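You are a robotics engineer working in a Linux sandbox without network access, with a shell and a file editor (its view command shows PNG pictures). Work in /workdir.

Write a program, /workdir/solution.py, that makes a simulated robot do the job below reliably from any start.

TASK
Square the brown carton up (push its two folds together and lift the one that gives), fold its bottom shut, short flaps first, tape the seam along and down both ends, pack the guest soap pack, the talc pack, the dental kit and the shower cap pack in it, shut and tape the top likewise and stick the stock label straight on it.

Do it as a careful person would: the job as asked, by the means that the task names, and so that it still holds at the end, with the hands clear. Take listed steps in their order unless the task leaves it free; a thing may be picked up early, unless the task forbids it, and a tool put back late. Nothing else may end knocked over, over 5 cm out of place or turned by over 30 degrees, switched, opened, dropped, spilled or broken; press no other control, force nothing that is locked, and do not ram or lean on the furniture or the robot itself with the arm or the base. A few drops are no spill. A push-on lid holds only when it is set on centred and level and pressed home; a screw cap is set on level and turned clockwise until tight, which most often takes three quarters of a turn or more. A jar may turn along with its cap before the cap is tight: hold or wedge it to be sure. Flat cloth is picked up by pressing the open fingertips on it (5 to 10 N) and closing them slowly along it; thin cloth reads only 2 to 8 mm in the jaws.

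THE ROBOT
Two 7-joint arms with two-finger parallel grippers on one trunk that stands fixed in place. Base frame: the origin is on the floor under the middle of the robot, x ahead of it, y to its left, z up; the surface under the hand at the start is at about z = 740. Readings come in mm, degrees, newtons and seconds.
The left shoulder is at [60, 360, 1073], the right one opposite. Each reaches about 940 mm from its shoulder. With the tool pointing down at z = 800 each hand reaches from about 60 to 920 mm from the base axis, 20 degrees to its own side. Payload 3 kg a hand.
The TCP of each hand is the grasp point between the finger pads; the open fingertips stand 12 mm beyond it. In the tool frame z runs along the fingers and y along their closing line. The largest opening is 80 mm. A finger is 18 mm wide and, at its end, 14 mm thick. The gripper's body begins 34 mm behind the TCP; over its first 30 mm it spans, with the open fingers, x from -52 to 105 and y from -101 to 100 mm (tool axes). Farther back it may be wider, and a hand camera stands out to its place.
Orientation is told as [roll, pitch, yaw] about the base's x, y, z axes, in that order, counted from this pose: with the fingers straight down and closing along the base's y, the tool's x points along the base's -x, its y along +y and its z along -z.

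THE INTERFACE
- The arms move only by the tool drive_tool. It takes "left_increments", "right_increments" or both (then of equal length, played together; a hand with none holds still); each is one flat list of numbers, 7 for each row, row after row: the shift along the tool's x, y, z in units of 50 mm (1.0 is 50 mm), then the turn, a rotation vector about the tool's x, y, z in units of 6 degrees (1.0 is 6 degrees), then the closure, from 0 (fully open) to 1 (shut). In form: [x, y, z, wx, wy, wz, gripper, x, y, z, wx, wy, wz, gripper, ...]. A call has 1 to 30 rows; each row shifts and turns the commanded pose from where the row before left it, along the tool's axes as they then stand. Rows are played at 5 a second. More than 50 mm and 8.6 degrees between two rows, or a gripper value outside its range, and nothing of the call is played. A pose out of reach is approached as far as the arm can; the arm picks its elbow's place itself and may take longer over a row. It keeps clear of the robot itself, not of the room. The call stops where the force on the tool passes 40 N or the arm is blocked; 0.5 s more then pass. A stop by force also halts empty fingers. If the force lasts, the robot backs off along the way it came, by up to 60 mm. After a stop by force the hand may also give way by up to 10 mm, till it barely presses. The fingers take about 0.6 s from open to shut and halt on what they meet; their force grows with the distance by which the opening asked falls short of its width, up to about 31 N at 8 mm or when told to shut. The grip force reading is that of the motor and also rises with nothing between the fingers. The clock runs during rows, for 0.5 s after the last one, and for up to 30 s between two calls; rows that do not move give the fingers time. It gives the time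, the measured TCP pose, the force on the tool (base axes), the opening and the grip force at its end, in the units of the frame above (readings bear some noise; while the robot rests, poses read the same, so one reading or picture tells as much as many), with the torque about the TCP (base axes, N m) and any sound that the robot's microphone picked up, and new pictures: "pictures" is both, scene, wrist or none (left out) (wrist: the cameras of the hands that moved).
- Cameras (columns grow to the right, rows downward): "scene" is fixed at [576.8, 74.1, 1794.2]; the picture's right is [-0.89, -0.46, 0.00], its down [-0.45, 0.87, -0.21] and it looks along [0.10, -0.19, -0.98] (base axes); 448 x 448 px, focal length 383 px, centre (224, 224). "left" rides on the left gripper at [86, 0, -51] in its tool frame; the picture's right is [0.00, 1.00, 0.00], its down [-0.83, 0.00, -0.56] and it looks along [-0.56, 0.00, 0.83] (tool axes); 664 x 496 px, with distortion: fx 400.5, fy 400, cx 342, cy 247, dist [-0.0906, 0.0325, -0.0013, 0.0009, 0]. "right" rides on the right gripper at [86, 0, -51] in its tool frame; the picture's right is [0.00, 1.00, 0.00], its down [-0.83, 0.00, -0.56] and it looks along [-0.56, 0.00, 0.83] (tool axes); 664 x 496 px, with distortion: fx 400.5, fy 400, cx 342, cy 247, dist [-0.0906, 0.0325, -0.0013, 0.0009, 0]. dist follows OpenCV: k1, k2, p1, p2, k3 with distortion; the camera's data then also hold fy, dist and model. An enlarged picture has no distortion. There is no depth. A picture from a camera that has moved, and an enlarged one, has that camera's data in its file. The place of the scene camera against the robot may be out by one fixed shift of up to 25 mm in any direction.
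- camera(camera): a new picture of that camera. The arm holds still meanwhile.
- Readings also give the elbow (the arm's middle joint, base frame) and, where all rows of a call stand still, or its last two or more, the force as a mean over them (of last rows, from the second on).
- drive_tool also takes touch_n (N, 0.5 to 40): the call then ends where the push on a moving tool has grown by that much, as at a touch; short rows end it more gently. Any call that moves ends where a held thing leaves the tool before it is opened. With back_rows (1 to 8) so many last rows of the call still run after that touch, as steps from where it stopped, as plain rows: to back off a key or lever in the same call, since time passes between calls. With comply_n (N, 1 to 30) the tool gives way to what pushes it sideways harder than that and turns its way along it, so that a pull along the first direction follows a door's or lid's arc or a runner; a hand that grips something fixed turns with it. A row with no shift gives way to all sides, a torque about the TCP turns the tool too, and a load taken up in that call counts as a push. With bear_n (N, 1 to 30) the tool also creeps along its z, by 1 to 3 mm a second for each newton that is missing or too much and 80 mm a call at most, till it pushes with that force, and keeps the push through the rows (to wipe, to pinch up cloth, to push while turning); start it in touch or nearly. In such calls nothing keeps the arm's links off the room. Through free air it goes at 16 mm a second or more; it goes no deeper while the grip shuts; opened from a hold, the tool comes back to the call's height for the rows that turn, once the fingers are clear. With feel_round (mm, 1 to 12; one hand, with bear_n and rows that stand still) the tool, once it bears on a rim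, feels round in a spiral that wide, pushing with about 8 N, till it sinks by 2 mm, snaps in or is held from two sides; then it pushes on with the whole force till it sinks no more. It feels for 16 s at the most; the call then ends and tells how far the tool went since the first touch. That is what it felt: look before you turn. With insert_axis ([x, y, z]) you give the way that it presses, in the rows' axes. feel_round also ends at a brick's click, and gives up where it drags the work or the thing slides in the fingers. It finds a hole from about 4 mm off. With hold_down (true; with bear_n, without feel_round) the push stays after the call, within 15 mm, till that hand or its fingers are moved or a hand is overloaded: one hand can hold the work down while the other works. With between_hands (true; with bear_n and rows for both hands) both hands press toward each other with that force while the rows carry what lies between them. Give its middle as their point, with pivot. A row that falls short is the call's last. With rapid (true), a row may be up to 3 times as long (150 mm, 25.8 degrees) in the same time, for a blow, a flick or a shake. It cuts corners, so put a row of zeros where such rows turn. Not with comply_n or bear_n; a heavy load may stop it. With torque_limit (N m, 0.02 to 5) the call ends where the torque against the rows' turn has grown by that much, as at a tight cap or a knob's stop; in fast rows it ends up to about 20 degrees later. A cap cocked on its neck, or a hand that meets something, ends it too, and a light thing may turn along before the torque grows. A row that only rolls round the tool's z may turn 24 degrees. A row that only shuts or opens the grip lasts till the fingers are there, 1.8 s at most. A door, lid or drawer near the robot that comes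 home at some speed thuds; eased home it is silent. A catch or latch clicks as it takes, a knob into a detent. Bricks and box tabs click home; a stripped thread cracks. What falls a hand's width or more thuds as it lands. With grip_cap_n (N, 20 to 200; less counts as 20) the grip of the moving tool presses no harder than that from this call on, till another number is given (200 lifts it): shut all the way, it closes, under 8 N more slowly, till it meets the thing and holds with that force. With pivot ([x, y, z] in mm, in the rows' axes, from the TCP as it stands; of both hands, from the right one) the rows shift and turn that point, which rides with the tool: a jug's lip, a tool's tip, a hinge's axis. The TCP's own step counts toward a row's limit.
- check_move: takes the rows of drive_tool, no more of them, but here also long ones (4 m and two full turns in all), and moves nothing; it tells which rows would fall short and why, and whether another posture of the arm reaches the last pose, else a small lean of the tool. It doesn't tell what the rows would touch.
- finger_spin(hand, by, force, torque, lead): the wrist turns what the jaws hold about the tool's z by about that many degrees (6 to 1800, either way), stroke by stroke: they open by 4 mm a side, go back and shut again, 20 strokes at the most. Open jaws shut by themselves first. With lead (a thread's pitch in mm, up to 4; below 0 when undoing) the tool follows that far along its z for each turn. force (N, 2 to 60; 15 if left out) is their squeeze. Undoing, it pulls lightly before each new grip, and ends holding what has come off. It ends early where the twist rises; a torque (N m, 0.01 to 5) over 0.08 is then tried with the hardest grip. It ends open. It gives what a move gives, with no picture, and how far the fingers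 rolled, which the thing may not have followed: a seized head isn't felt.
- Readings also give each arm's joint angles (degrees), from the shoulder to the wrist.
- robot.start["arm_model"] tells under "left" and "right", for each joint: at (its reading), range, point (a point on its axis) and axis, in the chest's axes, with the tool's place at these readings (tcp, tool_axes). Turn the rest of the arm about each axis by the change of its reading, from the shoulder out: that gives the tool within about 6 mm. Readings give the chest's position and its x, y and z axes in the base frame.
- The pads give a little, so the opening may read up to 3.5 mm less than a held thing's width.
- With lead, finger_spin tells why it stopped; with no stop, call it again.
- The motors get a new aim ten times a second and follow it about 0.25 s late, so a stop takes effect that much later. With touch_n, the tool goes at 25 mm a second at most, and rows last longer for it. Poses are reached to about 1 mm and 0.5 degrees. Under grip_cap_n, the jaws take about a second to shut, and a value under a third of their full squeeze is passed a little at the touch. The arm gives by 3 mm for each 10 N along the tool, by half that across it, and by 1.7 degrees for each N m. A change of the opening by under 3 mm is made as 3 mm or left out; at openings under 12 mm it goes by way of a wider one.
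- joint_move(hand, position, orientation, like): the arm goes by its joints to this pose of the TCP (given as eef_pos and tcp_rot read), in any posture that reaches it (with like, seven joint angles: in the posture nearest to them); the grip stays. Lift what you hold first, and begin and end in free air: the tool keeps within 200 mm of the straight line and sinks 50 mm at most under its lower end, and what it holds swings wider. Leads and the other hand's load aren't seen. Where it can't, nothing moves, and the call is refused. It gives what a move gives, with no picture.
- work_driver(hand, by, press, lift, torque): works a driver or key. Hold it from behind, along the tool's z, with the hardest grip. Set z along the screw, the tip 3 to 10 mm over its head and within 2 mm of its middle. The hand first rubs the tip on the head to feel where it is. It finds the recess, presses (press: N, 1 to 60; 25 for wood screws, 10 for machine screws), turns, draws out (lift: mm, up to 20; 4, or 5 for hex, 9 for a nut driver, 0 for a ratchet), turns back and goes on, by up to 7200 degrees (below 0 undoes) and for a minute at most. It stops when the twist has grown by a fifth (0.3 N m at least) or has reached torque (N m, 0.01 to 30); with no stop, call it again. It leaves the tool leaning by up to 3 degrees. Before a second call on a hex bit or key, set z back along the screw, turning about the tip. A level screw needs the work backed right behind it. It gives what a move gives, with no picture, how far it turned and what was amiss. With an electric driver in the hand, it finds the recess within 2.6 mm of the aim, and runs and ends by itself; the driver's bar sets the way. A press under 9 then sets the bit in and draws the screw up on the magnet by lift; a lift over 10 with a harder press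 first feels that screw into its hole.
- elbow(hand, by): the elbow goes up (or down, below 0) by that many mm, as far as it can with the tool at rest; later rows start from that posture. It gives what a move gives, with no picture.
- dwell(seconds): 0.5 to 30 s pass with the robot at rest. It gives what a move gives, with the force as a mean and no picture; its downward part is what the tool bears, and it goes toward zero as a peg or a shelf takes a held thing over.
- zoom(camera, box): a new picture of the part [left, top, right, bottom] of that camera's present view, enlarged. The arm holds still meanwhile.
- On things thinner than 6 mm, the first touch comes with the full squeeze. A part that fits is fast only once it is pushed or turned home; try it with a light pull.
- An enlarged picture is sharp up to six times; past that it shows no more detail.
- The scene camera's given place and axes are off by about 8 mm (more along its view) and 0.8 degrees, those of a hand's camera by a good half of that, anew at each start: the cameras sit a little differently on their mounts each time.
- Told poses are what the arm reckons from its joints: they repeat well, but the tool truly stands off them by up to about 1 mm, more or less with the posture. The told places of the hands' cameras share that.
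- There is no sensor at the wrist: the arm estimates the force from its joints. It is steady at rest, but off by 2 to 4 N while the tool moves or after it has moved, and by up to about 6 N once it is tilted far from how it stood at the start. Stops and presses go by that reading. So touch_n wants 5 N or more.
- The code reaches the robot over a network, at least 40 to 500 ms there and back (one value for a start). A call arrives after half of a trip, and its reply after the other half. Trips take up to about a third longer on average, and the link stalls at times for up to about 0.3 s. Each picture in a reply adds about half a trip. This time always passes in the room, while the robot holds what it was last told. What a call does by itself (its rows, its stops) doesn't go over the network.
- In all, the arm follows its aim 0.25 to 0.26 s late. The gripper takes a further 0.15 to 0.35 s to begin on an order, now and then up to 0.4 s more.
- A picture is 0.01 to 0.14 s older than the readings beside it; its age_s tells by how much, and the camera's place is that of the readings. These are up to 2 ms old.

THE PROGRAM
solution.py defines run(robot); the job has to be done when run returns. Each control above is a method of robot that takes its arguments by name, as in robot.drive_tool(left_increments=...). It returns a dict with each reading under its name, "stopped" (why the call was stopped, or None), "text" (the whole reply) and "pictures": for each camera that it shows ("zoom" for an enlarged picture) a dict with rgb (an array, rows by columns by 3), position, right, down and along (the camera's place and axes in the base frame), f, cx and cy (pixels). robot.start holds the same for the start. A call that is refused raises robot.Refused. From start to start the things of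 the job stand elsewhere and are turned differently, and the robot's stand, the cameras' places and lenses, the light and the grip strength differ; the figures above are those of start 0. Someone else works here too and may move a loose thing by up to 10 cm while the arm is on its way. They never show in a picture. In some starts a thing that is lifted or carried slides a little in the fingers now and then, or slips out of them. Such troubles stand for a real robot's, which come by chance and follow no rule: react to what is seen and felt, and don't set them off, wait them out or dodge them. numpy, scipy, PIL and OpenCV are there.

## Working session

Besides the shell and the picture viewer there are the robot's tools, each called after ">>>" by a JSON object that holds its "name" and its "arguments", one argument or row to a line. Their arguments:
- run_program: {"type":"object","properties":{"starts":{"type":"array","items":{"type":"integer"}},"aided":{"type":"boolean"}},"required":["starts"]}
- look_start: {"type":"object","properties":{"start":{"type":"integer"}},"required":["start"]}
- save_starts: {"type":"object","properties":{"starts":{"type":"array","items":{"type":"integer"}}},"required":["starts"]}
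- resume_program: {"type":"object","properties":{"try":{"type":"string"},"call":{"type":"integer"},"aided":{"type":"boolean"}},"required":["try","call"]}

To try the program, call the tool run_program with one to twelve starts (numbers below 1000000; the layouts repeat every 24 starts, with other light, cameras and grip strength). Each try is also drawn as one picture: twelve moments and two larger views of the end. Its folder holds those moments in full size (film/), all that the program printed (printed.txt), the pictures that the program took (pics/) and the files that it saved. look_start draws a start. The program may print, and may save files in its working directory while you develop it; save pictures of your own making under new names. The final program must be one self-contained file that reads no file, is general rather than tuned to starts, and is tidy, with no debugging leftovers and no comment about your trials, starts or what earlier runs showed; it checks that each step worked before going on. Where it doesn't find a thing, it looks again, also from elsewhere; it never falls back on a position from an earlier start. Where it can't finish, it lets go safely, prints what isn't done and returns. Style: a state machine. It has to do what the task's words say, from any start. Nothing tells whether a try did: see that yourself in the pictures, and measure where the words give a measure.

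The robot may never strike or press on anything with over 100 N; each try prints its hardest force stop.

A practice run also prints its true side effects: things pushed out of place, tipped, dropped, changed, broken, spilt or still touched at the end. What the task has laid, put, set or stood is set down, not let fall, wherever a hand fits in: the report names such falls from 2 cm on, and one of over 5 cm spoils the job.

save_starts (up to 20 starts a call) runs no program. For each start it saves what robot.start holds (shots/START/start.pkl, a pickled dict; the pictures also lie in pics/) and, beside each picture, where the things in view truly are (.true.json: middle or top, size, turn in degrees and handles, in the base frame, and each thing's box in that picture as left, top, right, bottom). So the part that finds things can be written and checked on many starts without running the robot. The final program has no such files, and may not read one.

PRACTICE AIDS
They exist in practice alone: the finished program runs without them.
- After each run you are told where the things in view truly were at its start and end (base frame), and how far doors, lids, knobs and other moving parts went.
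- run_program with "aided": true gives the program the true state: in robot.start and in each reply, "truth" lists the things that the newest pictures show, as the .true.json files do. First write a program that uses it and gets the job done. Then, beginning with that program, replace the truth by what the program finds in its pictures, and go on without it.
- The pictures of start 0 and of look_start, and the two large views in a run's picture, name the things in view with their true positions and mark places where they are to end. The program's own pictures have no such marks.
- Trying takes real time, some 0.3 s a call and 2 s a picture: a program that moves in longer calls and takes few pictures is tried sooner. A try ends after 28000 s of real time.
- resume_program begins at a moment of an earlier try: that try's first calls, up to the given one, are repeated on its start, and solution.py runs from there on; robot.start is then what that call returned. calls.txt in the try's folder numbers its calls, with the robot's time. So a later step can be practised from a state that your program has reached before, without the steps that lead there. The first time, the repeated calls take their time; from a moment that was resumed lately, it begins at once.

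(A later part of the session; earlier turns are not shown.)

```bash
cd /workdir; cat src/c_find.py src/d_arms.py
```

```text
# ---------------------------------------------------------------- finding things

COLOURS = {name: np.array(tone) for name, tone in {
    "light": (0, 0, 0.02), "shade": (0, 0, -0.16), "white": (-0.05, 0.16, 0.05), "dark": (0, 0.24, -0.27),
    "card": (0.14, -0.11, -0.14), "orange": (0.32, -0.45, -0.14), "yellow": (0.09, -0.8, 0),
    "green": (-0.58, -0.26, -0.06), "blue": (-0.5, 0.55, -0.13), "pink": (0.3, 0.3, -0.05)}.items()}
PACKS = {"talc pack": ("green", (88, 48, 34)), "guest soap pack": ("yellow", (84, 54, 32)),
         "shower cap pack": ("pink", (70, 50, 28)), "dental kit": ("blue", (125, 36, 28))}


def block(length, width, height):
    return grid((-length / 2, length / 2), (-width / 2, width / 2), (0, height))


def drum(x, y, radius, *heights):
    return np.array([[x + radius * cos(a), y + radius * sin(a), z] for a in range(0, 360, 20) for z in heights])


# A model is a list of convex parts: the colours along a part's outline, and its corners in the thing's frame.
FLAT_CARTON = [(["card"], np.vstack([grid((-127, 127), [107], (0, 7)), grid((-127, 127), [-257], (4, 11))]))]
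HUB = np.array([33.5, 10.0, 0.0])
GUN = [(["blue"], drum(*HUB[:2], 37, 53)), (["orange"], drum(*HUB[:2], 54, 5, 53)),
       (["blue"], grid((-152, -20), (-28, -7), (14, 44)))]
FEEDER = [(["light"], grid((-57, 57), (-38, 38), [75])), (["dark"], grid((-28, 82), (-59, 59), (0, 74)))]


def pack_model(name, size):
    return [([PACKS[name][0], "white"], block(*size))]


def tube_model(angle):
    """The carton on its side, with its short walls raised by this angle."""
    bottom = grid((-127, 127), (-113, 113), [0])
    return FLAT_CARTON if angle < 5 else [(["card"], np.vstack([bottom, bottom + [0, -150 * cos(angle), 7 + 150 * sin(angle)]]))]


def nearest_colour(tones):
    distances = [((tones - tone) ** 2).sum(axis=-1) for tone in COLOURS.values()]
    return np.array(list(COLOURS))[np.argmin(distances, axis=0)]


def patches(views, colour, height, front, area):
    """The largest patches of a colour on a level plane above the table: for each, the frame of its rectangle."""
    xs, ys = np.arange(front - 30, 1020, 3), np.arange(-900, 520, 3)
    points = grid(xs, [0], [TABLE + height])[:, None] + np.outer(ys, EY)
    found = []
    for view in views:
        tones, seen = view.tones(points)
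        mask = np.uint8(seen & (nearest_colour(cv2.blur(tones, (3, 3))) == colour))
        mask = cv2.morphologyEx(mask, cv2.MORPH_OPEN, np.ones((3, 3)))
        mask = cv2.morphologyEx(mask, cv2.MORPH_CLOSE, np.ones((7, 7)))
        for outline in cv2.findContours(mask, cv2.RETR_EXTERNAL, cv2.CHAIN_APPROX_SIMPLE)[0]:
            share = 9 * cv2.contourArea(outline) / area
            corners = cv2.boxPoints(cv2.minAreaRect(outline))[:, ::-1] * 3 + (xs[0], ys[0])
            long_side = max(corners[1] - corners[0], corners[2] - corners[1], key=np.linalg.norm)
            if 0.2 < share < 4:
                yaw = math.degrees(math.atan2(long_side[1], long_side[0]))
                found.append((abs(math.log(share)), on_table(*corners.mean(axis=0), yaw)))
    kept = []
    for _, frame in sorted(found, key=lambda item: item[0]):
        if all(gap(frame, other)[0] > 25 for other in kept):
            kept.append(frame)
    return kept[:4]


def outline(view, corners, frame, open_top):
    """The edges that bound a convex part in a view; of an open-topped part only those that reach the table."""
    order = cv2.convexHull(view.project(apply(frame, corners)).astype(np.float32), returnPoints=False).ravel()
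    segments = zip(corners[order], corners[np.roll(order, -1)])
    return Edges([(a, b) for a, b in segments if not open_top or min(a[2], b[2]) < 1])


def rate(views, model, frame, shifts, size, open_top):
    """How well the model's outlines lie on edges in the views, for several small shifts and turns of its frame."""
    rotations = frame[:3, :3] @ Rotation.from_euler("z", shifts[:, 2:], degrees=True).as_matrix()
    places = frame[:3, 3] + shifts[:, :2] @ frame[:3, :2].T
    total, count = np.zeros(len(shifts)), np.zeros(len(shifts))
    for view in views:
        width = max(1.5, round(0.8 * size * view.focus[0] / np.linalg.norm(view.place - frame[:3, 3])))
        for colours, corners in model:
            edges = outline(view, corners, frame, open_top)
            step, seen = view.steps(edges.points @ rotations.transpose(0, 2, 1) + places[:, None],
                                    edges.ways @ rotations.transpose(0, 2, 1), width)
            fitting = np.tanh(np.max([-step @ unit(COLOURS[colour]) for colour in colours], axis=0) / 0.1)
            strength = np.tanh(np.linalg.norm(step, axis=-1) / 0.15)
            total += (seen * (fitting + strength) / 2).sum(axis=1)
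            count += seen.sum(axis=1)
    return total / (count + 4)


def fit(views, model, guesses, reach=15.0, swing=12.0, open_top=False):
    """The frame near one of the guesses in which the model suits the views best, and its score from 0 to 1."""
    radius = np.linalg.norm(np.vstack([corners for _, corners in model])[:, :2], axis=1).max()
    size, frames, score = min(12.0, reach / 3), guesses, 0.0
    while frames and size > 0.4:
        span, angle = np.arange(-reach, reach + 0.01, size), math.degrees(size / radius)
        shifts = grid(span, span, np.linspace(-swing, swing, 2 * math.ceil(swing / angle) + 1))
        scores = np.array([rate(views, model, frame, shifts, size, open_top) for frame in frames])
        which, best = np.unravel_index(scores.argmax(), scores.shape)
        frames, score = [frames[which] @ pose([*shifts[best, :2], 0], turn(EZ, shifts[best, 2]))], scores.max()
        size, reach, swing = size / 2, size * 1.5, angle * 1.5
    return (frames[0] if frames else None), score


def find_pack(views, front, name, *known):
    """A pack's frame, its size as it lies, and the score."""
    colour, (length, width, height) = PACKS[name]
    best = None, None, 0.0
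    for size in ((length, width, height), (length, height, width), (width, height, length)):
        guesses = patches(views, colour, size[2] * 0.7, front, size[0] * size[1])
        frame, score = fit(views, pack_model(name, size), guesses + list(known), swing=20)
        if score > best[2] + 0.03:
            best = frame, size, score
    return best


def find_flat_carton(views, front, *known):
    guesses = [on_table(*frame[:2, 3], wrap(yaw_of(frame) + 90, 180)) @ pose(75 * EY)
               for frame in patches(views, "card", 8, front, 364 * 254)]
    return fit(views, FLAT_CARTON, guesses + list(known), reach=36)


def find_gun(views, front, *known):
    guesses = [on_table(*frame[:2, 3], yaw) @ pose(-HUB)
               for frame in patches(views, "orange", 45, front, 11000) for yaw in range(0, 360, 30)]
    return fit(views, GUN, guesses + list(known), reach=24, swing=16)


def find_feeder(views, front, *known):
    guesses = [on_table(*frame[:2, 3], yaw) @ pose(-27 * EX)
               for frame in patches(views, "dark", 55, front, 14000) for yaw in range(-60, 61, 30)]
    return fit(views, FEEDER, guesses + list(known), reach=36, swing=16)


def sightings(views, models):
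    """Of the things that both of two views show well: where each view has them."""
    pairs = []
    for model, frame in models:
        middle = np.vstack([corners for _, corners in model]).mean(axis=0)
        fits = [fit([view], model, [frame], 9, 3) for view in views]
        if all(score > 0.5 for _, score in fits):
            pairs.append([(view, apply(seen, middle)) for view, (seen, _) in zip(views, fits)])
    return pairs


# ---------------------------------------------------------------- arms

POSTURE = {"left": [10, 0, 5, 120, 0, 60, 10], "right": [10, 0, 0, 120, 0, 60, 10]}


def lean_and_twist(T, hand):
    """The tool's lean from straight down (a rotation vector) and its twist, unwrapped to suit the last joint."""
    lean = np.cross(-EZ, T[:3, 2])
    lean *= math.acos(np.clip(-T[2, 2], -1, 1)) / max(np.linalg.norm(lean), 1e-9)
    twist = yaw_of(Rotation.from_rotvec(-lean).as_matrix() @ T[:3, :3] @ DOWN)
    outward = unit((T[:3, 3] - 210 * T[:3, 2] - SHOULDER[hand]) * (1, 1, 0))
    middle = math.degrees(math.atan2(outward[1], outward[0]) - lean @ outward) - 45 * SIDE[hand]
    return lean, middle + wrap(twist - middle)


def glide(A, B, hand):
    """The way from pose A to pose B, as a function of the share gone."""
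    if gap(A, B)[1] < 30:
        return lambda share: blend(A, B, share)
    (lean_a, twist_a), (lean_b, twist_b) = lean_and_twist(A, hand), lean_and_twist(B, hand)
    return lambda share: pose(A[:3, 3] + share * (B[:3, 3] - A[:3, 3]),
                              Rotation.from_rotvec(lean_a + share * (lean_b - lean_a)).as_matrix()
                              @ turn(EZ, twist_a + share * (twist_b - twist_a)) @ DOWN)


class Arms:
    """Moves the two hands through poses of the base frame, and takes their pictures."""

    def __init__(self, robot):
        self.robot, self.now = robot, robot.start
        self.aim = {hand: self.at(hand) for hand in HANDS}
        self.width = {hand: 80.0 for hand in HANDS}
        self.mount = {hand: np.eye(4) for hand in HANDS}
        self.table_tone = {hand: 0.0 for hand in HANDS}
        self.heard = ""

    def at(self, hand):
        rotation = Rotation.from_euler("xyz", self.now[hand + "_tcp_rot"], degrees=True).as_matrix()
        return pose(self.now[hand + "_eef_pos"], rotation @ DOWN)

    def opening(self, hand):
        return self.now[hand + "_opening"]

    def force(self, hand):
        return np.array(self.now.get(hand + "_mean force", self.now[hand + "_contact_force"]), float)

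    def paths(self, goals, step, spin):
        """Cuts the ways through the goals into rows, as many for one hand as for the other."""
        goals = {hand: goal if isinstance(goal, list) else [goal] for hand, goal in goals.items()}
        paths = {hand: [self.aim[hand]] for hand in goals}
        for k in range(max(map(len, goals.values()))):
            ways = {hand: glide(paths[hand][-1], goal[min(k, len(goal) - 1)], hand) for hand, goal in goals.items()}
            parts = np.array([gap(way(i / 6), way((i + 1) / 6)) for way in ways.values() for i in range(6)])
            count = max(1, math.ceil(6 * (parts / (step, spin)).max() - 1e-6))
            for hand, way in ways.items():
                paths[hand] += [way((i + 1) / count) for i in range(count)]
        return paths

    def rows(self, hand, path):
        rows = []
        for before, after in zip(path, path[1:]):
            step = inverse(before) @ after
            twist = Rotation.from_matrix(step[:3, :3]).as_rotvec(degrees=True)
            rows += [*step[:3, 3] / 50, *twist / 6, 1 - self.width[hand] / 80]
        return [float(number) for number in rows]

    def go(self, goals, step=40.0, spin=8.0, jaws=None, rest=0, **options):
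        """Moves each hand to its goal, a pose or a list of poses. Tells whether a touch ended the move."""
        paths = self.paths(goals, step, spin)
        for hand, path in paths.items():
            path += [path[-1]] * rest
            self.width[hand] = self.width[hand] if jaws is None else jaws
        self.heard = ""
        for first in range(0, len(path) - 1, 30):
            parts = {hand: path[first:first + 31] for hand, path in paths.items()}
            rows = {hand + "_increments": self.rows(hand, part) for hand, part in parts.items()}
            self.now = self.robot.drive_tool(**rows, **options)
            self.heard += str(self.now.get("heard", ""))
            stopped, short = self.now["stopped"], "hand out of reach" in self.now["text"]
            for hand, part in parts.items():
                self.aim[hand] = self.at(hand) if stopped or short else part[-1]
            if short and max(gap(self.at(hand), part[-1])[0] for hand, part in parts.items()) > 12:
                raise Trouble("a hand cannot reach its place")
            if stopped and "as was asked" in stopped:
                return True
            if stopped:
                raise Trouble(stopped)
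        return False

    def travel(self, goals, **options):
        """A move that ends in free air, where the hands truly stand at their aims."""
        touched = self.go(goals, rest=1, **options)
        for hand in goals:
            self.aim[hand] = self.at(hand)
        return touched

    def press(self, hand, way, toward, force, stiffness, start, end):
        """Follows way(depth) from free air at start till the hand pushes with this force, and tells the depth."""
        self.go({hand: way(start)}, step=5, rest=2)
        idle, depth = self.force(hand), start
        while (push := (idle - self.force(hand)) @ toward) < force - 1:
            if depth >= end:
                raise Trouble("there is nothing to press on")
            depth = min(end, depth + np.clip((force - push) / stiffness, 1, 5))
            self.go({hand: way(depth)}, step=3, rest=2)
        return depth

    def reaches(self, hand, goals):
        path = self.paths({hand: goals}, 150.0, 40.0)[hand]
        return "fall short" not in self.robot.check_move(**{hand + "_increments": self.rows(hand, path)})["text"]

    def jaws(self, width, *hands):
        self.go({hand: self.aim[hand] for hand in hands}, jaws=width, rest=2)

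    def relax(self, hand, T):
        """Goes to this pose by the joints, into the arm's easy posture."""
        angles = Rotation.from_matrix(T[:3, :3] @ DOWN).as_euler("xyz", degrees=True)
        self.now = self.robot.joint_move(hand=hand, position=T[:3, 3].tolist(), orientation=angles.tolist(),
                                         like=POSTURE[hand])
        self.aim[hand] = self.at(hand)

    def picture(self, hand):
        return self.robot.camera(camera=hand)["pictures"][hand]

    def view(self, hand, picture):
        return View(picture, self.mount[hand], self.table_tone[hand], self.opening(hand))

    def look(self, *hands):
        return [self.view(hand, self.picture(hand)) for hand in hands]
```

```bash
cd /workdir; cat src/e_plan.py
```

```text
# ---------------------------------------------------------------- planning

GUN_GRASP = pose([-32, -17.5, 31], DOWN)
ROLLER = np.array([141.0, -50.0, 29.0])
LEG = 47
PACKING_PITCH = 22
HAND_SHAPE = np.vstack([grid((-24, 0, 24), np.linspace(-101, 101, 15), (-36, -90)), grid((-50, 98), (-15, 15), [-45]),
                        grid([112], (-15, 15), [-66]), grid((-44, 44), (-40, 40, 105), (-125, -170))])


def gun_pose(x, z, pitch):
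    """The hand that holds the gun's roller at x along the seam and z above the table, pitched nose down."""
    return tip_pose([x, 0, z], turn(EY, pitch) @ turn(EX, 90), ROLLER) @ GUN_GRASP


def pitched(pitch):
    return axes([sin(pitch), 0, -cos(pitch)], EX)


def wrist(T, hand):
    """Where the wrist is, seen from the shoulder."""
    return T[:3, 3] - 207 * T[:3, 2] - SHOULDER[hand]


def lack(have, need):
    return max(0.0, need - have)


def awkwardness(T):
    """A cost for poses that take the left arm near the end of its reach or of its last joint, or fold its wrist."""
    arm = wrist(T, "left")
    reach, backward = np.linalg.norm(arm), -unit(arm[:2]) @ T[:2, 2]
    last_joint = lean_and_twist(T, "left")[1] - math.degrees(math.atan2(arm[1], arm[0]))
    return (2 * lack(last_joint, -190) + 2 * lack(100, last_joint) + lack(745, reach) + lack(reach, 380)
            + 0.5 * max(backward, 0) * lack(reach, 680))


def footprint(frame, xs, ys):
    return apply(frame, grid(np.linspace(*xs, 10), np.linspace(*ys, 8), [0]))


def pack_box(frame, size):
    return frame, (-size[0] / 2, size[0] / 2), (-size[1] / 2, size[1] / 2), (-50, size[2])


def pack_footprint(frame, size):
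    return footprint(*pack_box(frame, size)[:3])


def room(points, frame, *spans):
    """How far the points keep outside a box in this frame; below zero where they enter it."""
    local = apply(inverse(frame), points)[:, :len(spans)]
    low, high = np.array(spans, float).T
    beyond = np.maximum(low - local, local - high)
    return (np.linalg.norm(beyond.clip(0), axis=1) + beyond.max(axis=1).clip(max=0)).min()


def distance(points, frame):
    return np.linalg.norm(points[:, :2] - frame[:2, 3], axis=1).min()


def squaring_room(points, place):
    return min(room(points, place, (-130, 130), (-262, 150)), room(points, place, (-45, 75), (0, 262)),
               distance(points, place) - 145)


def working_room(points, place):
    return min(room(points, place, (-35, 35), (-205, 205)), distance(points, place) - 150)


def open_carton_box(place):
    return on_table(*place[:2, 3], 0), (-120, 120), (-152, 152), (-50, 172)


class Table:
    """What lies where on the table, and the places chosen for the work."""

    def __init__(self, front, left_end):
        self.front, self.left_end = front, left_end
        self.gun = self.feeder = self.squaring_place = self.work_place = None
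        self.packs = {}
        self.flat_way = []

    def tall_things(self):
        return np.vstack([footprint(self.feeder, (-57, 84), (-60, 60)), footprint(self.gun, (-153, -20), (-28, -7)),
                          footprint(self.gun, (-20, 153), (-62, 64))])

    def choose_places(self, flat):
        """Chooses where to square the carton, and where and how turned to do the rest."""
        tall = self.tall_things()
        packs = [pack_footprint(*pack) for pack in self.packs.values()]
        label_way = footprint(self.feeder, (-230, -57), (-40, 110))
        spots = grid(np.arange(self.front + 110, self.front + 200, 10), np.arange(-320, 20, 10))

        def way(place):
            return [blend(flat, place, share) for share in np.linspace(0.2, 1, 5)]

        def squaring_cost(place):
            crowding = (lack(room(tall, place, (-127, 127), (-262, 190)), 15)
                        + lack(room(tall, place, (-50, 50), (-340, 0)), 15)
                        + lack(room(tall, place, (-105, 105), (-315, 262)), 10) + lack(distance(tall, place), 155)
                        + lack(min(room(tall, frame, (-127, 127), (-260, 110)) for frame in way(place)), 8))
            return (10 * crowding + 25 * sum(squaring_room(pack, place) < 5 for pack in packs)
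                    + 0.5 * lack(place[0, 3], self.front + 135) + 0.5 * lack(place[0, 3], 520)
                    + 0.1 * np.linalg.norm(place[:2, 3] - (600, -170)))

        def work_cost(place):
            crowding = (lack(distance(tall, place), 180) + lack(room(tall, place, (-110, 110), (-230, 230)), 10)
                        + lack(room(label_way, place, (-114, 114), (-79, 79)), 15))
            straining = (lack(np.linalg.norm(wrist(place @ gun_pose(-135, 181 - LEG, 33), "right")), 345)
                         + lack(780, np.linalg.norm(wrist(place @ gun_pose(135, 115, 90), "right")))
                         + lack(790, distance(SHOULDER["left"][None], place)))
            return (10 * crowding + 3 * straining + 15 * sum(working_room(pack, place) < 5 for pack in packs)
                    + lack(place[0, 3], self.front + 130) + lack(100, gap(place, self.squaring_place)[0])
                    + 0.5 * abs(yaw_of(place)))

        self.squaring_place = min((on_table(*spot, 0) for spot in spots), key=squaring_cost)
        self.flat_way = [flat] + way(self.squaring_place)
        self.work_place = min((on_table(*spot, yaw) for spot in spots for yaw in range(-20, 36, 5)), key=work_cost)

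    def spare_room(self, points):
        """How far a pack with this footprint keeps out of the way of the work that is still to do."""
        rooms = [room(points, frame, (-127, 127), (-260, 110)) for frame in self.flat_way]
        rooms += [squaring_room(points, self.squaring_place)] if self.flat_way else []
        return min([working_room(points, self.work_place)] + rooms)

    def obstacles(self, name):
        """Boxes round the feeder's body and all packs but the named one."""
        packs = [pack_box(*pack) for other, pack in self.packs.items() if other != name]
        return packs + [(self.feeder, (-30, 84), (-60, 60), (-50, 76))]

    def hand_room(self, T, opening, name, carton):
        """How far a hand at this pose keeps from the carton's box and from all else but the named pack."""
        fingers = grid((-9, 9), np.outer((-1, 1), (opening / 2, opening / 2 + 15)).ravel(), (12, -10))
        points = apply(T, np.vstack([HAND_SHAPE, fingers]))
        under_label = self.feeder, (-57, 0), (-38, 38), (-50, 76)
        return min(points[:, 2].min() - TABLE, *(room(points, *box) for box in [carton, under_label, *self.obstacles(name)]))

    def grasps(self, name, frame, carton, pitches=(0, PACKING_PITCH, -PACKING_PITCH)):
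        """Clear grasps of a pack in this frame, the easiest first: cost, the left hand's pose in the frame, opening."""
        size = self.packs[name][1]
        options = []
        for pitch, flip in itertools.product(pitches, (0, 180)):
            grasp = pose((size[2] - 2) * EZ, turn(EZ, flip) @ pitched(pitch))
            clear, opening = max((min(10, self.hand_room(frame @ grasp, opening, name, carton)), opening)
                                 for opening in (min(80, size[1] + 24), size[1] + 12))
            if clear > 3:
                options.append((8 * lack(clear, 8) + awkwardness(frame @ grasp), grasp, opening))
        return sorted(options, key=lambda option: option[0])

    def packing_cost(self, name, frame):
        """How hard it will be to take a pack from this frame once the carton stands open."""
        grasps = self.grasps(name, frame, open_carton_box(self.work_place), [PACKING_PITCH])
        return grasps[0][0] if grasps else 1000

    def well_placed(self, name):
        frame, size = self.packs[name]
        return self.spare_room(pack_footprint(frame, size)) > 5 and self.packing_cost(name, frame) < 50

    def table_room(self, points):
        return min(points[:, 0].min() - self.front, self.left_end - points[:, 1].max())

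    def parking(self, name, carton):
        """A grasp of a pack, its opening, and a free place for the pack from which it is easy to take again."""
        frame, size = self.packs[name]
        grasps = self.grasps(name, frame, carton)
        if not grasps:
            return None
        others = np.vstack([footprint(*box[:3]) for box in self.obstacles(name)])
        places = []
        for x, y, yaw in grid(self.front + np.arange(35, 400, 20), np.arange(0, self.left_end - 30, 20), range(0, 180, 30)):
            place = on_table(x, y, yaw)
            points = pack_footprint(place, size)
            inside, apart = self.table_room(points), room(others, *pack_box(place, size)[:3])
            if inside > 10 and apart > 10 and self.spare_room(points) > 12:
                strain = min(awkwardness(place @ pose(30 * EZ, turn(EZ, flip) @ pitched(PACKING_PITCH))) for flip in (0, 180))
                places.append((strain + lack(apart, 45) + lack(inside, 25) + 0.05 * gap(place, frame)[0], place))
        places = (place for _, place in sorted(places, key=lambda option: option[0]) if self.packing_cost(name, place) < 25)
        options = []
        for (rank, place), flip, (cost, grasp, opening) in itertools.product(
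                enumerate(itertools.islice(places, 25)), (0, 180), grasps):
            place = place @ pose([0, 0, 0], turn(EZ, flip))
            if self.hand_room(place @ grasp, size[1] + 12, name, carton) > 6:
                strain = awkwardness(place @ grasp) + 0.03 * gap(place, frame)[1]
                options.append((cost + rank + strain, grasp, opening, place))
        return min(options, key=lambda option: option[0])[1:] if options else None

    def sliding(self, name, carton):
        """For a pack that is hemmed in: the left hand's pose on top of it, and the shift that draws it into the open."""
        frame, size = self.packs[name]
        points = pack_footprint(frame, size)
        options = []
        for length, heading in grid(range(20, 141, 20), range(0, 360, 30)):
            shift = length * turn(EZ, heading) @ EX
            grasps = self.grasps(name, shifted(frame, shift), carton)
            if not grasps or self.table_room(points + shift) < 5:
                continue
            swept = np.vstack([points + share * shift for share in (0.25, 0.5, 0.75, 1)])
            crowding = sum(lack(room(swept, *box[:3]), 3) for box in [carton, *self.obstacles(name)])
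            for share, yaw in grid((0, -0.3, 0.3), range(0, 360, 45)):
                press = frame @ pose([share * size[0], 0, size[2] + 12.5], turn(EZ, yaw) @ DOWN)
                clear = min(self.hand_room(shifted(press, part * shift), 4, name, carton) for part in (0, 1))
                if clear > 4:
                    cost = grasps[0][0] + 20 * crowding + 0.5 * length + 60 * abs(share) + 3 * lack(clear, 12)
                    options.append((cost + awkwardness(press), press, shift))
        return min(options, key=lambda option: option[0])[1:] if options else None
```

```bash
cd /workdir; sed -n 1,290p src/f_job.py
```

```text
# ---------------------------------------------------------------- the job

SURVEY = [{"left": pose([480, 120, 1130], turn(EY, 8) @ DOWN), "right": pose([480, -480, 1130], turn(EY, 8) @ DOWN)},
          {"left": pose([560, 260, 1100], turn(EZ, -90) @ DOWN), "right": pose([560, -620, 1100], turn(EZ, 90) @ DOWN)}]
SEARCH = [{"left": pose([480, 300, 1130], turn(EY, 8) @ DOWN), "right": pose([480, -150, 1130], turn(EY, 8) @ DOWN)},
          {"left": pose([600, -100, 1100], DOWN), "right": pose([560, -600, 1100], DOWN)},
          {"left": pose([400, 150, 1050], DOWN), "right": pose([400, -400, 1050], DOWN)}]
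SURE = {"pack": 0.55, "gun": 0.65, "feeder": 0.55, "carton": 0.35}
# For each pack: its place across the open carton, the hand's roll there, and the height on which it comes to lie.
PACKING = {"talc pack": (45, 25, 20), "guest soap pack": (-5, 0, 11), "shower cap pack": (0, 0, 41), "dental kit": (0, 0, 65)}
LABEL_HAND = axes([cos(42), 0, -sin(42)], EY)
LABEL_HEIGHT = 75


def flap_point(hand, half, hinge, angle, radius, offset):
    """A point beside the flap on this hand's side: angle is inward from upright, offset is off the outer face."""
    return np.array([0, SIDE[hand] * (half - radius * sin(angle) + offset * cos(angle)),
                     hinge + radius * cos(angle) + offset * sin(angle)])


def backstop(lean, bite, height):
    """The left hand with its fingertips at the flat carton's left fold."""
    return tip_pose([0, 109 - bite, 1.5 + 18 * sin(lean) + height], inward("left", lean, EY), [-9, 0, 12.5])


class Job:
    """The state machine. Each state does one step, checks it, and returns the name of the next state."""

    def __init__(self, robot):
        self.robot, self.arms = robot, Arms(robot)
        self.table = self.carton = None
        self.shape = "flat"
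        self.bottom_up = self.across = True
        self.packed = []
        self.moves = 0

    @property
    def rim(self):
        return 181 if self.bottom_up else 105

    def both(self, function, *arguments):
        """Goals for both hands in the carton's frame: function(hand, *values) for each set of values."""
        return {hand: [self.carton @ function(hand, *values) for values in arguments] for hand in HANDS}

    def carton_box(self):
        if self.shape == "flat":
            return self.carton, (-127, 127), (-260, 110), (-50, 11)
        return open_carton_box(self.carton)

    # ------------------------------------------------------------ looking

    def search(self, finder, sure, views, *details):
        """Finds a thing in these views, or else in views from other places."""
        for poses in SEARCH + [None]:
            *found, score = finder(views, self.table.front, *details)
            if score > sure:
                return found
            if poses is None:
                raise Trouble("a thing is not to be found")
            self.rise(*HANDS)
            self.arms.travel(poses)
            views = self.arms.look(*HANDS)

    def rise(self, *hands):
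        self.arms.travel({hand: raised(self.arms.aim[hand], lack(self.arms.aim[hand][2, 3], TABLE + 290)) for hand in hands})

    def watch_carton(self):
        """Brings the hands to where their cameras see the carton from its two sides, and takes their pictures."""
        middle = -75 if self.shape == "flat" else 0
        self.arms.travel(self.both(lambda hand: pose([0, middle + SIDE[hand] * 206, 316],
                                                     inward(hand, 11, SIDE[hand] * EY)), ()), jaws=80)
        return self.arms.look(*HANDS)

    def find_carton(self):
        model = {"flat": FLAT_CARTON, "tube": tube_model(90)}.get(self.shape)
        model = model or [(["card"], block(*((157, 227) if self.across else (227, 157)), self.rim))]
        for _ in range(3):
            views = self.watch_carton()
            frame, score = fit(views, model, [self.carton], 18, 8, self.shape == "open")
            if score < SURE["carton"]:
                frame, score = fit(views, model, [self.carton], 120, 40, self.shape == "open")
            if score < SURE["carton"]:
                raise Trouble("the carton does not stand as it should")
            moved, self.carton = gap(frame, self.carton)[0], frame
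            if moved < 30:
                break
        return views

    def survey(self):
        arms = self.arms
        pictures = {hand: [] for hand in HANDS}
        for poses in SURVEY:
            arms.travel(poses)
            for hand in HANDS:
                pictures[hand].append(arms.picture(hand))

        def views_of(*hands):
            return [arms.view(hand, picture) for hand in hands for picture in pictures[hand]]

        for hand in HANDS:
            arms.mount[hand], arms.table_tone[hand] = find_mount(pictures[hand]), 0.0
            arms.table_tone[hand] = find_table_tone(views_of(hand))
        views = views_of(*HANDS)
        table = self.table = Table(280 + find_table_edge(views, np.array([280, -650, TABLE]), EX, 950), 0)
        table.left_end = 600 - find_table_edge(views, np.array([table.front + 20, 600, TABLE]), -EY, 300)
        self.carton, = self.search(find_flat_carton, SURE["carton"], views)
        table.gun, = self.search(find_gun, SURE["gun"], views)
        table.feeder, = self.search(find_feeder, SURE["feeder"], views)
        table.packs = {name: tuple(self.search(find_pack, SURE["pack"], views, name)) for name in PACKS}
        models = [(FLAT_CARTON, self.carton), (GUN, table.gun)]
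        models += [(pack_model(name, size), frame) for name, (frame, size) in table.packs.items()]
        for hand in HANDS:
            arms.mount[hand] = arms.mount[hand] @ find_squint(sightings(views_of(hand), models))
        table.choose_places(self.carton)
        return "clear_space"

    # ------------------------------------------------------------ packs

    def approach_pack(self, name, plan):
        """Brings the left hand over a pack and looks at it from there, till it lies where plan() took it to be."""
        arms, table = self.arms, self.table
        for _ in range(4):
            frame, size = table.packs[name]
            steps = plan()
            if steps is None:
                return None
            hover = raised(frame @ steps[0], 110)
            self.cross_over(hover, jaws=80)
            views = arms.look("left")
            seen, score = fit(views, pack_model(name, size), [frame], 15, 15)
            if score < SURE["pack"]:
                seen, size = self.search(find_pack, SURE["pack"], views, name)
            table.packs[name] = seen, size
            if gap(seen, frame)[0] < 10 and gap(seen, frame)[1] < 10:
                return steps
        raise Trouble(f"the {name} does not lie still")

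    def cross_over(self, goal, **options):
        """Takes the left hand to a goal by way of a height at which it clears all that stands on the table."""
        height = TABLE + (135 if self.shape == "flat" else 235)
        start = self.arms.aim["left"]
        vias = [raised(T, lack(T[2, 3], height)) for T in (start, goal)] if gap(start, goal)[0] > 30 else []
        self.arms.travel({"left": vias + [goal]}, **options)

    def take_pack(self, name, grasp, opening):
        arms = self.arms
        frame, size = self.table.packs[name]
        arms.go({"left": raised(frame @ grasp, 30)}, step=25, jaws=opening, rest=1)
        if arms.go({"left": frame @ grasp}, step=8, touch_n=12):
            raise Trouble(f"the fingers met something beside the {name}")
        arms.jaws(0, "left")
        if abs(arms.opening("left") + 1.5 - size[1]) > 6:
            raise Trouble(f"the {name} is not in the fingers")

    def set_pack_down(self, name, goal):
        arms = self.arms
        arms.go({"left": raised(goal, 22)}, step=20)
        arms.go({"left": raised(goal, -4)}, step=4, touch_n=7)
        arms.jaws(self.table.packs[name][1][1] + 9, "left")
        arms.travel({"left": raised(goal, 60)}, step=20)

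    def park(self, name):
        """Carries a pack to a free place, if it can be grasped. Tells whether it could."""
        table = self.table
        steps = self.approach_pack(name, lambda: table.parking(name, self.carton_box()))
        if steps:
            grasp, opening, place = steps
            self.take_pack(name, grasp, opening)
            self.cross_over(raised(place @ grasp, 40))
            self.set_pack_down(name, place @ grasp)
            table.packs[name] = place, table.packs[name][1]
        return bool(steps)

    def slide(self, name):
        """Draws a pack into the open with the fingertips on its top, if there is a way. Tells whether there is."""
        arms, table = self.arms, self.table
        steps = self.approach_pack(name, lambda: table.sliding(name, self.carton_box()))
        if steps:
            frame, size = table.packs[name]
            press, shift = frame @ steps[0], steps[1]
            arms.go({"left": raised(press, 15)}, step=25, jaws=4)
            depth = arms.press("left", lambda depth: raised(press, -depth), -EZ, 7, 3, -4, 8)
            arms.go({"left": shifted(raised(press, -depth), shift)}, step=8, rest=1)
            arms.travel({"left": shifted(raised(press, 60), shift)}, step=20)
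            table.packs[name] = shifted(frame, shift), size
        return bool(steps)

    def move_a_pack(self, names):
        """Moves one of these packs toward a better place. Tells whether any could be moved."""
        self.moves += 1
        return self.moves < 14 and (any(map(self.park, names)) or any(map(self.slide, names)))

    def clear_space(self):
        table = self.table
        names = sorted((name for name in PACKS if not table.well_placed(name)), key=lambda name: table.packs[name][0][0, 3])
        return "clear_space" if names and self.move_a_pack(names) else "drag"

    def pack(self):
        arms, table = self.arms, self.table
        name = next(name for name in PACKS if name not in self.packed)
        self.find_carton()
        arms.travel({"right": shifted(arms.aim["right"], -130 * EY)})

        def plan():
            grasps = table.grasps(name, table.packs[name][0], self.carton_box(), [PACKING_PITCH])
            return grasps[0][1:] if grasps else None

        steps = self.approach_pack(name, plan)
        if steps is None:
            if not self.move_a_pack([name]):
                raise Trouble(f"the {name} cannot be grasped")
            return "pack"
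        self.take_pack(name, *steps)
        across, roll, floor = PACKING[name]
        goal = self.carton @ pose([8, across, floor + table.packs[name][1][2] - 2], turn(EX, roll) @ pitched(PACKING_PITCH))
        self.cross_over(shifted(goal, (0, -across / 2, TABLE + 215 - goal[2, 3])))
        arms.go({"left": raised(goal, 50)}, step=25)
        self.set_pack_down(name, goal)
        arms.travel({"left": shifted(goal, (0, -across / 2, TABLE + 235 - goal[2, 3]))})
        self.packed.append(name)
        del table.packs[name]
        return "pack" if table.packs else "fold_short"

    # ------------------------------------------------------------ the carton

    def drag(self):
        """Slides the flat carton to where both hands have room at its folds."""
        arms, goal = self.arms, self.table.squaring_place
        self.find_carton()
        if gap(self.carton, goal)[0] < 12 and gap(self.carton, goal)[1] < 4:
            return "square"
        self.moves += 1
        if self.moves > 20:
            raise Trouble("the flat carton does not slide")

        def hand(frame, height):
            return frame @ pose([0, -60, height], DOWN)

        arms.travel({"left": shifted(arms.aim["left"], 120 * EY), "right": hand(self.carton, 120)})
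        arms.go({"right": hand(self.carton, 40)})
        depth = arms.press("right", lambda depth: hand(self.carton, -depth), -EZ, 14, 3.3, -28, -12)
        arms.go({"right": hand(goal, -depth)}, step=10, spin=2, rest=2)
        arms.travel({"right": hand(goal, 120)})
        self.carton = goal
        return "drag"

    def square(self):
        """Pushes the folds together and lifts the right one, so that the walls part and stay a little apart."""
        arms = self.arms

        def hand_at(hand, angle, slack=0, height=0):
            bite = np.interp(angle, (8, 25, 65), (11, 3, 1)) - slack
            if hand == "left":
                return backstop(np.interp(angle, (15, 45), (0, 27)), bite, height)
            place = [0, bite - 110 - 150 * cos(angle) - 4 * sin(angle), 1.5 + 150 * sin(angle) + height]
            return tip_pose(place, inward(hand, np.interp(angle, (25, 60), (-8, 0)), -EY), [-9, 0, 12.5])

        arms.travel(self.both(hand_at, (0, 22, 120)), jaws=44)
        arms.go(self.both(hand_at, (0, 22, 20)), step=25)
        arms.go(self.both(hand_at, (0, 22)), step=6, rest=1)
        arms.go(self.both(hand_at, (0,)), step=4, rest=3)
        arms.go(self.both(hand_at, *((angle,) for angle in (*range(1, 9), *range(10, 26, 3)))), step=12, rest=2)
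        if -arms.force("right")[1] > 16:
            raise Trouble("the folds do not give")
        arms.go(self.both(hand_at, *((angle,) for angle in range(29, 70, 4))), step=12, rest=2)
        arms.go({"right": [self.carton @ hand_at("right", angle, 2) for angle in range(62, 12, -6)]}, step=15, rest=2)
        arms.travel({"right": [self.carton @ hand_at("right", 14, 25), self.carton @ hand_at("right", 14, 25, 90)]})
        return "set_walls"

    def set_walls(self):
        """Takes the right fold between the fingers and bends the walls past upright, so that they stay upright."""
        arms = self.arms

        def hook(angle, slack=0, height=0):
            reach = 111.5 + 150 * cos(angle) + np.interp(angle, (20, 85, 135), (-2, 2, 14)) + slack
            return self.carton @ tip_pose([0, -reach, 150 * sin(angle) - 4 + height], inward("right", 9, -EX), [0, -40, 11])

        arms.travel({"right": hook(20, 25, 70)}, jaws=80)
        arms.go({"right": [hook(20, 25), hook(20)]}, step=10, rest=2)
        arms.go({"right": [hook(angle) for angle in range(25, 56, 5)]}, step=12, rest=2)
        arms.go({"right": [hook(angle) for angle in range(60, 86, 5)]}, step=12, rest=2)
        depth = arms.press("right", lambda depth: hook(85, 0, -depth), -EZ, 13, 3, 0, 14)
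        arms.travel({"left": [self.carton @ backstop(27, -20, 0), self.carton @ backstop(27, -130, 250)]}, step=30)
        arms.go({"right": [hook(angle, 0, -depth) for angle in range(89, 110, 4)]}, step=12, rest=2)
        arms.go({"right": [hook(angle, 0, 1 - depth) for angle in range(113, 125, 4)]}, step=12, rest=2)
        arms.go({"right": [hook(angle, 0, 2 - depth) for angle in range(125, 135, 3)]}, step=12, rest=2)
        arms.go({"right": [hook(angle, 0, 7 - depth) for angle in range(130, 85, -5)]}, step=12, rest=2)
        arms.travel({"right": hook(90, 30, 100)}, step=15)
```

```bash
cd /workdir; sed -n 291,545p src/f_job.py
```

```text
        self.shape, self.table.flat_way = "tube", []
        return "stand_up"

    def stand_up(self):
        """Takes the squared carton between both hands and stands it up with its bottom on top."""
        arms = self.arms
        self.find_carton()

        def hand_at(hand, angle, height, overlap):
            return pose(height * EZ, turn(EY, angle)) @ pose([-10, SIDE[hand] * (125.5 - overlap), 33.5],
                                                             turn(EY, -18) @ inward(hand, 90, EZ))

        arms.travel(self.both(hand_at, (0, 200, -45)), jaws=48)
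        arms.go(self.both(hand_at, (0, 78.5, -15)), step=25, rest=2)
        arms.go(self.both(hand_at, (0, 78.5, 4)), step=4, rest=2)
        arms.go(self.both(hand_at, (0, 165, 4), (90, 170, 4), (90, 135, 4)), step=15, spin=6)
        arms.go(self.both(hand_at, (90, 126.5, 4)), step=4, rest=2)
        arms.go(self.both(hand_at, (90, 126.5, -25)), step=8)
        arms.travel(self.both(hand_at, (90, 300, -70)))
        self.shape = "open"
        return "fold_short"

    def fold_short(self):
        """Bends both short flaps in, so far past level that they do not spring up again."""
        arms = self.arms
        self.find_carton()
        first, last = (0, 163) if self.bottom_up else (-40, 138)

        def hand_at(hand, angle, offset=12, away=0):
            radius = np.interp(angle, (-40, 0, 60, 90, 135), (68, 58, 48, 42, 36))
            rotation = inward(hand, np.interp(angle, (135, 165), (25, 12)), -EX)
            place = flap_point(hand, 110, self.rim - 7, angle, radius, offset) + away * np.array([0, 0.3 * SIDE[hand], 1])
            return tip_pose(place, rotation, [0, -47 * SIDE[hand], 8])

        arms.travel(self.both(hand_at, (first, 30, 80)), jaws=80)
        arms.go(self.both(hand_at, (first, 30)), step=25)
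        arms.go(self.both(hand_at, *((angle,) for angle in np.linspace(first, last, 19))), step=10, rest=3)
        if not self.bottom_up:
            self.robot.dwell(seconds=30)
        arms.go(self.both(hand_at, *((angle,) for angle in np.linspace(last, 40, 9))), step=15)
        arms.travel(self.both(hand_at, (40, 12, 100)))
        return "turn_carton"

    def turn_carton(self):
        """Pinches the near flap and gives the carton a quarter turn on the table, onto the work place."""
        arms = self.arms
        self.find_carton()
        splay = 30 if self.across and not self.bottom_up else 0
        half, hinge = (77, self.rim - 3) if self.across else (112, self.rim - 7)
        flap = np.array([-sin(splay), 0, cos(splay)])
        pinch = pose(np.array([-half, 0, hinge]) + 62 * flap, axes(-flap, EY))
        goal = self.table.work_place if self.across else on_table(*self.table.work_place[:2, 3], 0)
        turned = goal @ pose([0, 0, 0], turn(EZ, -90))
        over = pose([0, 0, -60])
        arms.travel({"left": raised(self.carton @ pinch @ over, 20), "right": shifted(arms.aim["right"], -130 * EY)}, jaws=56)
        arms.go({"left": [self.carton @ pinch @ over, self.carton @ pinch]}, step=20)
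        arms.jaws(0, "left")
        if not 0.8 < arms.opening("left") < 8:
            raise Trouble("the flap is not in the fingers")
        arms.go({"left": [blend(self.carton, turned, share) @ pinch for share in np.linspace(0, 1, 13)[1:]]}, step=15, rest=2)
        arms.jaws(56, "left")
        arms.travel({"left": turned @ pinch @ over})
        self.carton, self.across = goal, not self.across
        return "splay" if self.across else "fold_long"

    def fold_long(self):
        """Folds both long flaps down, then holds them shut with the left hand."""
        arms = self.arms
        self.find_carton()
        first = 0 if self.bottom_up else -40

        def hand_at(hand, angle, offset=14, away=0):
            place = flap_point(hand, 75, self.rim - 3, angle, np.interp(angle, (-40, 0, 80), (68, 62, 45)), offset)
            return tip_pose(place + away * np.array([0, SIDE[hand], 1]), inward(hand, 40, SIDE[hand] * EY), [0, 0, 4])

        def hold(height):
            return self.carton @ tip_pose([-85, 0, self.rim + height], axes([sin(20), 0, -cos(20)], -EX), [0, 0, 9])

        arms.travel(self.both(hand_at, (first, 45, 60)), jaws=64)
        arms.go(self.both(hand_at, (first, 45)), step=25)
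        arms.go(self.both(hand_at, *((angle,) for angle in np.linspace(first, 88, 13))), step=12, rest=3)
        arms.go(self.both(hand_at, *((angle,) for angle in (70, 50, 30, 10))), step=15)
        arms.travel(self.both(hand_at, (10, 60, 70)))
        arms.travel({"left": hold(100), "right": shifted(arms.aim["right"], -130 * EY)})
        for height, jaws in ((41, 60), (21, 48), (13, 40)):
            arms.go({"left": hold(height)}, step=10, jaws=jaws, rest=1)
        if arms.press("left", lambda depth: hold(-depth), -EZ, 8, 3, -11, 4) < -7:
            raise Trouble("the long flaps do not shut")
        return "take_gun"

    def flip(self):
        """Takes the carton between both hands and turns it over onto its taped bottom."""
        arms = self.arms
        self.find_carton()

        def hand_at(hand, roll, height, overlap):
            tilt = np.interp(roll, (0, 180), (10, -25))
            return tip_pose([0, SIDE[hand] * (78.5 + 9 * abs(sin(tilt)) - overlap), height],
                            turn(EY, roll) @ inward(hand, 90 - tilt, -EZ), [0, 0, 12])

        arms.travel(self.both(hand_at, (90, 270, -70), (0, 220, -60)), jaws=60)
        arms.go(self.both(hand_at, (0, 119, -15)), step=25, rest=2)
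        arms.go(self.both(hand_at, (0, 119, 4)), step=4, rest=2)
        arms.go(self.both(hand_at, *((roll, 190, 4) for roll in range(0, 181, 30)), (180, 70, 4)), step=15, spin=5)
        arms.go(self.both(hand_at, (180, 61.5, 4)), step=4, rest=2)
        arms.go(self.both(hand_at, (180, 62, -25)), step=8)
        arms.travel(self.both(hand_at, (180, 250, -70)))
        self.shape, self.bottom_up = "open", False
        return "splay"

    def splay(self):
        """Bends the top flaps on the left and right outward, to make way for the hand that packs."""
        arms = self.arms
        self.find_carton()
        half, hinge = (112, self.rim - 6) if self.across else (77, self.rim - 2.5)

        def hand_at(hand, angle, radius, offset):
            return tip_pose(flap_point(hand, half, hinge, -angle, radius, -offset), inward(hand, 18, SIDE[hand] * EY), [0, 0, 5])

        arms.travel(self.both(hand_at, (0, 150, 0)), jaws=56)
        arms.go(self.both(hand_at, (0, 100, 22), (0, 62, 22)), step=20)
        arms.go(self.both(hand_at, *((angle, 60, 11) for angle in np.linspace(8, 75, 10))), step=12, rest=2)
        arms.travel(self.both(hand_at, *((angle, 62, 16) for angle in (60, 45, 30, 15)), (15, 150, 16)), step=20)
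        return "pack" if self.across else "turn_carton"

    # ------------------------------------------------------------ tape and label

    def take_gun(self):
        arms, table = self.arms, self.table
        for _ in range(4):
            arms.travel({"right": [raised(table.gun @ GUN_GRASP, 260), raised(table.gun @ GUN_GRASP, 150)]}, jaws=80)
            views = arms.look("right")
            seen, score = fit(views, GUN, [table.gun], 15, 8)
            if score < SURE["gun"]:
                seen, score = find_gun(views, table.front)
            if score < SURE["gun"]:
                raise Trouble("the tape gun is not to be found")
            moved, table.gun = gap(seen, table.gun)[0], seen
            if moved < 15:
                break
        arms.go({"right": raised(table.gun @ GUN_GRASP, 40)}, step=25, jaws=56, rest=1)
        if arms.go({"right": table.gun @ GUN_GRASP}, step=8, touch_n=12):
            raise Trouble("the fingers met something beside the gun's handle")
        arms.jaws(0, "right")
        if not 17 < arms.opening("right") < 27:
            raise Trouble("the gun's handle is not in the fingers")
        arms.travel({"right": raised(table.gun @ GUN_GRASP, 250)}, step=25)
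        return "tape"

    def roller(self, x, height, pitch):
        return self.carton @ gun_pose(x, self.rim + height, pitch)

    def tape(self):
        """Rolls the tape up the far end, along the seam and down the near end, and cuts it there."""
        arms, roller = self.arms, self.roller

        def roll(*stations, step):
            arms.go({"right": [roller(*station) for station in stations]}, step=step, spin=3, rest=2)

        def side_hold(height):
            return self.carton @ tip_pose([21, 55, self.rim + height], inward("left", 45, EY), [0, 0, 4])

        arms.travel({"right": [shifted(roller(130, 90, 90), -160 * EY), roller(142, 40, 90), roller(140, -LEG, 90)]}, step=30)
        roll((130, -LEG, 90), step=3)
        roll((115, -LEG, 90), step=3)
        roll((115, -20, 90), step=4)
        if "rip" not in arms.heard:
            print("no rip")
        roll((134, -18, 90), (134, 8, 90), (122, 20, 85), (104, 20, 80), step=6)
        top = -arms.press("right", lambda depth: roller(104, -depth, 80), -EZ, 11, 2.2, -18, 0)
        roll((31, top, 80), step=8)
        start = arms.aim["left"]
        arms.go({"left": [shifted(start, (-10, 0, 40)), shifted(start, (-10, 150, 80)),
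                          shifted(side_hold(39), (0, 40, 20)), side_hold(24)]}, jaws=80)
        arms.press("left", lambda depth: side_hold(-depth), -EZ, 11, 4, -19, 2)
        roll((-19, top, 75), (-60, top, 65), (-102, top + 1, 55), step=8)
        roll((-106, 19, 48), (-124, 17, 38), (-135, 2, 33), (-135, -21, 33), step=6)
        wall = arms.press("right", lambda x: roller(x, -21, 33), self.carton[:3, 0], 6, 1.5, -133, -112)
        roll((wall, -LEG, 33), step=4)
        for pitch in range(40, 61, 4):
            roll((wall, -LEG, pitch), step=4)
            if "snap" in arms.heard:
                break
        else:
            raise Trouble("the tape does not cut")
        roll((-148, -LEG, pitch), step=8)
        arms.travel({"left": [raised(arms.aim["left"], 40), shifted(arms.aim["left"], (0, 170, 110))]})
        arms.travel({"right": [roller(-150, 60, 60), shifted(roller(-100, 90, 70), -160 * EY)]})
        self.shape = "open" if self.bottom_up else "shut"
        return "put_gun_back"

    def put_gun_back(self):
        arms, rest = self.arms, self.table.gun @ GUN_GRASP
        arms.travel({"right": [raised(rest, 250), raised(rest, 25)]})
        arms.go({"right": raised(rest, -4)}, step=4, touch_n=8)
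        arms.jaws(56, "right")
        arms.travel({"right": raised(rest, 260)})
        return "flip" if self.bottom_up else "label"

    def label(self):
        """Peels the label off the feeder by its free end and lays it on the carton's top, beside the seam."""
        arms, table = self.arms, self.table
        self.find_carton()
        arms.travel({"right": shifted(arms.aim["right"], -130 * EY)})

        def at_feeder(*stations):
            return {"left": [table.feeder @ pose([x, 0, LABEL_HEIGHT + z], LABEL_HAND) for x, z in stations]}

        def at_carton(*stations):
            return {"left": [self.carton @ pose([x, 37, self.rim + 1.5 + z], LABEL_HAND) for x, z in stations]}

        for _ in range(4):
            arms.travel(at_feeder((-120, 150), (-120, 70)), jaws=80)
            views = arms.look("left")
            seen, score = fit(views, FEEDER, [table.feeder], 15, 8)
            if score < SURE["feeder"]:
                seen, = self.search(find_feeder, SURE["feeder"], views)
            moved, table.feeder = gap(seen, table.feeder)[0], seen
            if moved < 15:
                break
        arms.go(at_feeder((-80, 4)), step=20, jaws=36)
        arms.go(at_feeder((-52, 4)), step=8, rest=1)
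        arms.go(at_feeder((-44, 14)), step=3, jaws=16, rest=1)
        arms.go(at_feeder((-40, 19)), step=3, rest=1)
        arms.jaws(0, "left")
        arms.go(at_feeder((-36, 30), (-28, 45), (-15, 65), (0, 85), (0, 110), (-20, 150)), step=6)
        arms.travel(at_carton((-5, 130)), step=25)
        arms.go(at_carton((-5, 82), (-12, 70), (-22, 55), (-31, 38), (-38, 25)), step=5, rest=2)
        arms.go(at_carton((-35, 26.5)), jaws=9, rest=3)
        arms.go(at_carton((-50, 26.5)), step=3, rest=2)
        arms.go(at_carton((-85, 30)), step=5)
        arms.travel(at_carton((-85, 100)))
        return "smooth_label"

    def smooth_label(self):
        """Presses the label down with the fingertips, from end to end."""
        arms = self.arms

        def tips(x, height):
            return self.carton @ pose([x, 37, self.rim + 12.5 + height], DOWN)

        arms.travel({"left": tips(40, 60)}, jaws=26)
        depth = arms.press("left", lambda depth: tips(40, -depth), -EZ, 8, 3, -8, 8)
        arms.go({"left": [tips(x, height) for x in (20, 0, -20, -42) for height in (8, -depth, -depth, 8)]}, step=10)
        arms.travel({"left": tips(-42, 100)})
        self.find_carton()
        return "done"

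    def run(self, state="survey"):
        while state != "done":
            state = getattr(self, state)()


def run(robot):
    Job(robot).run()
```

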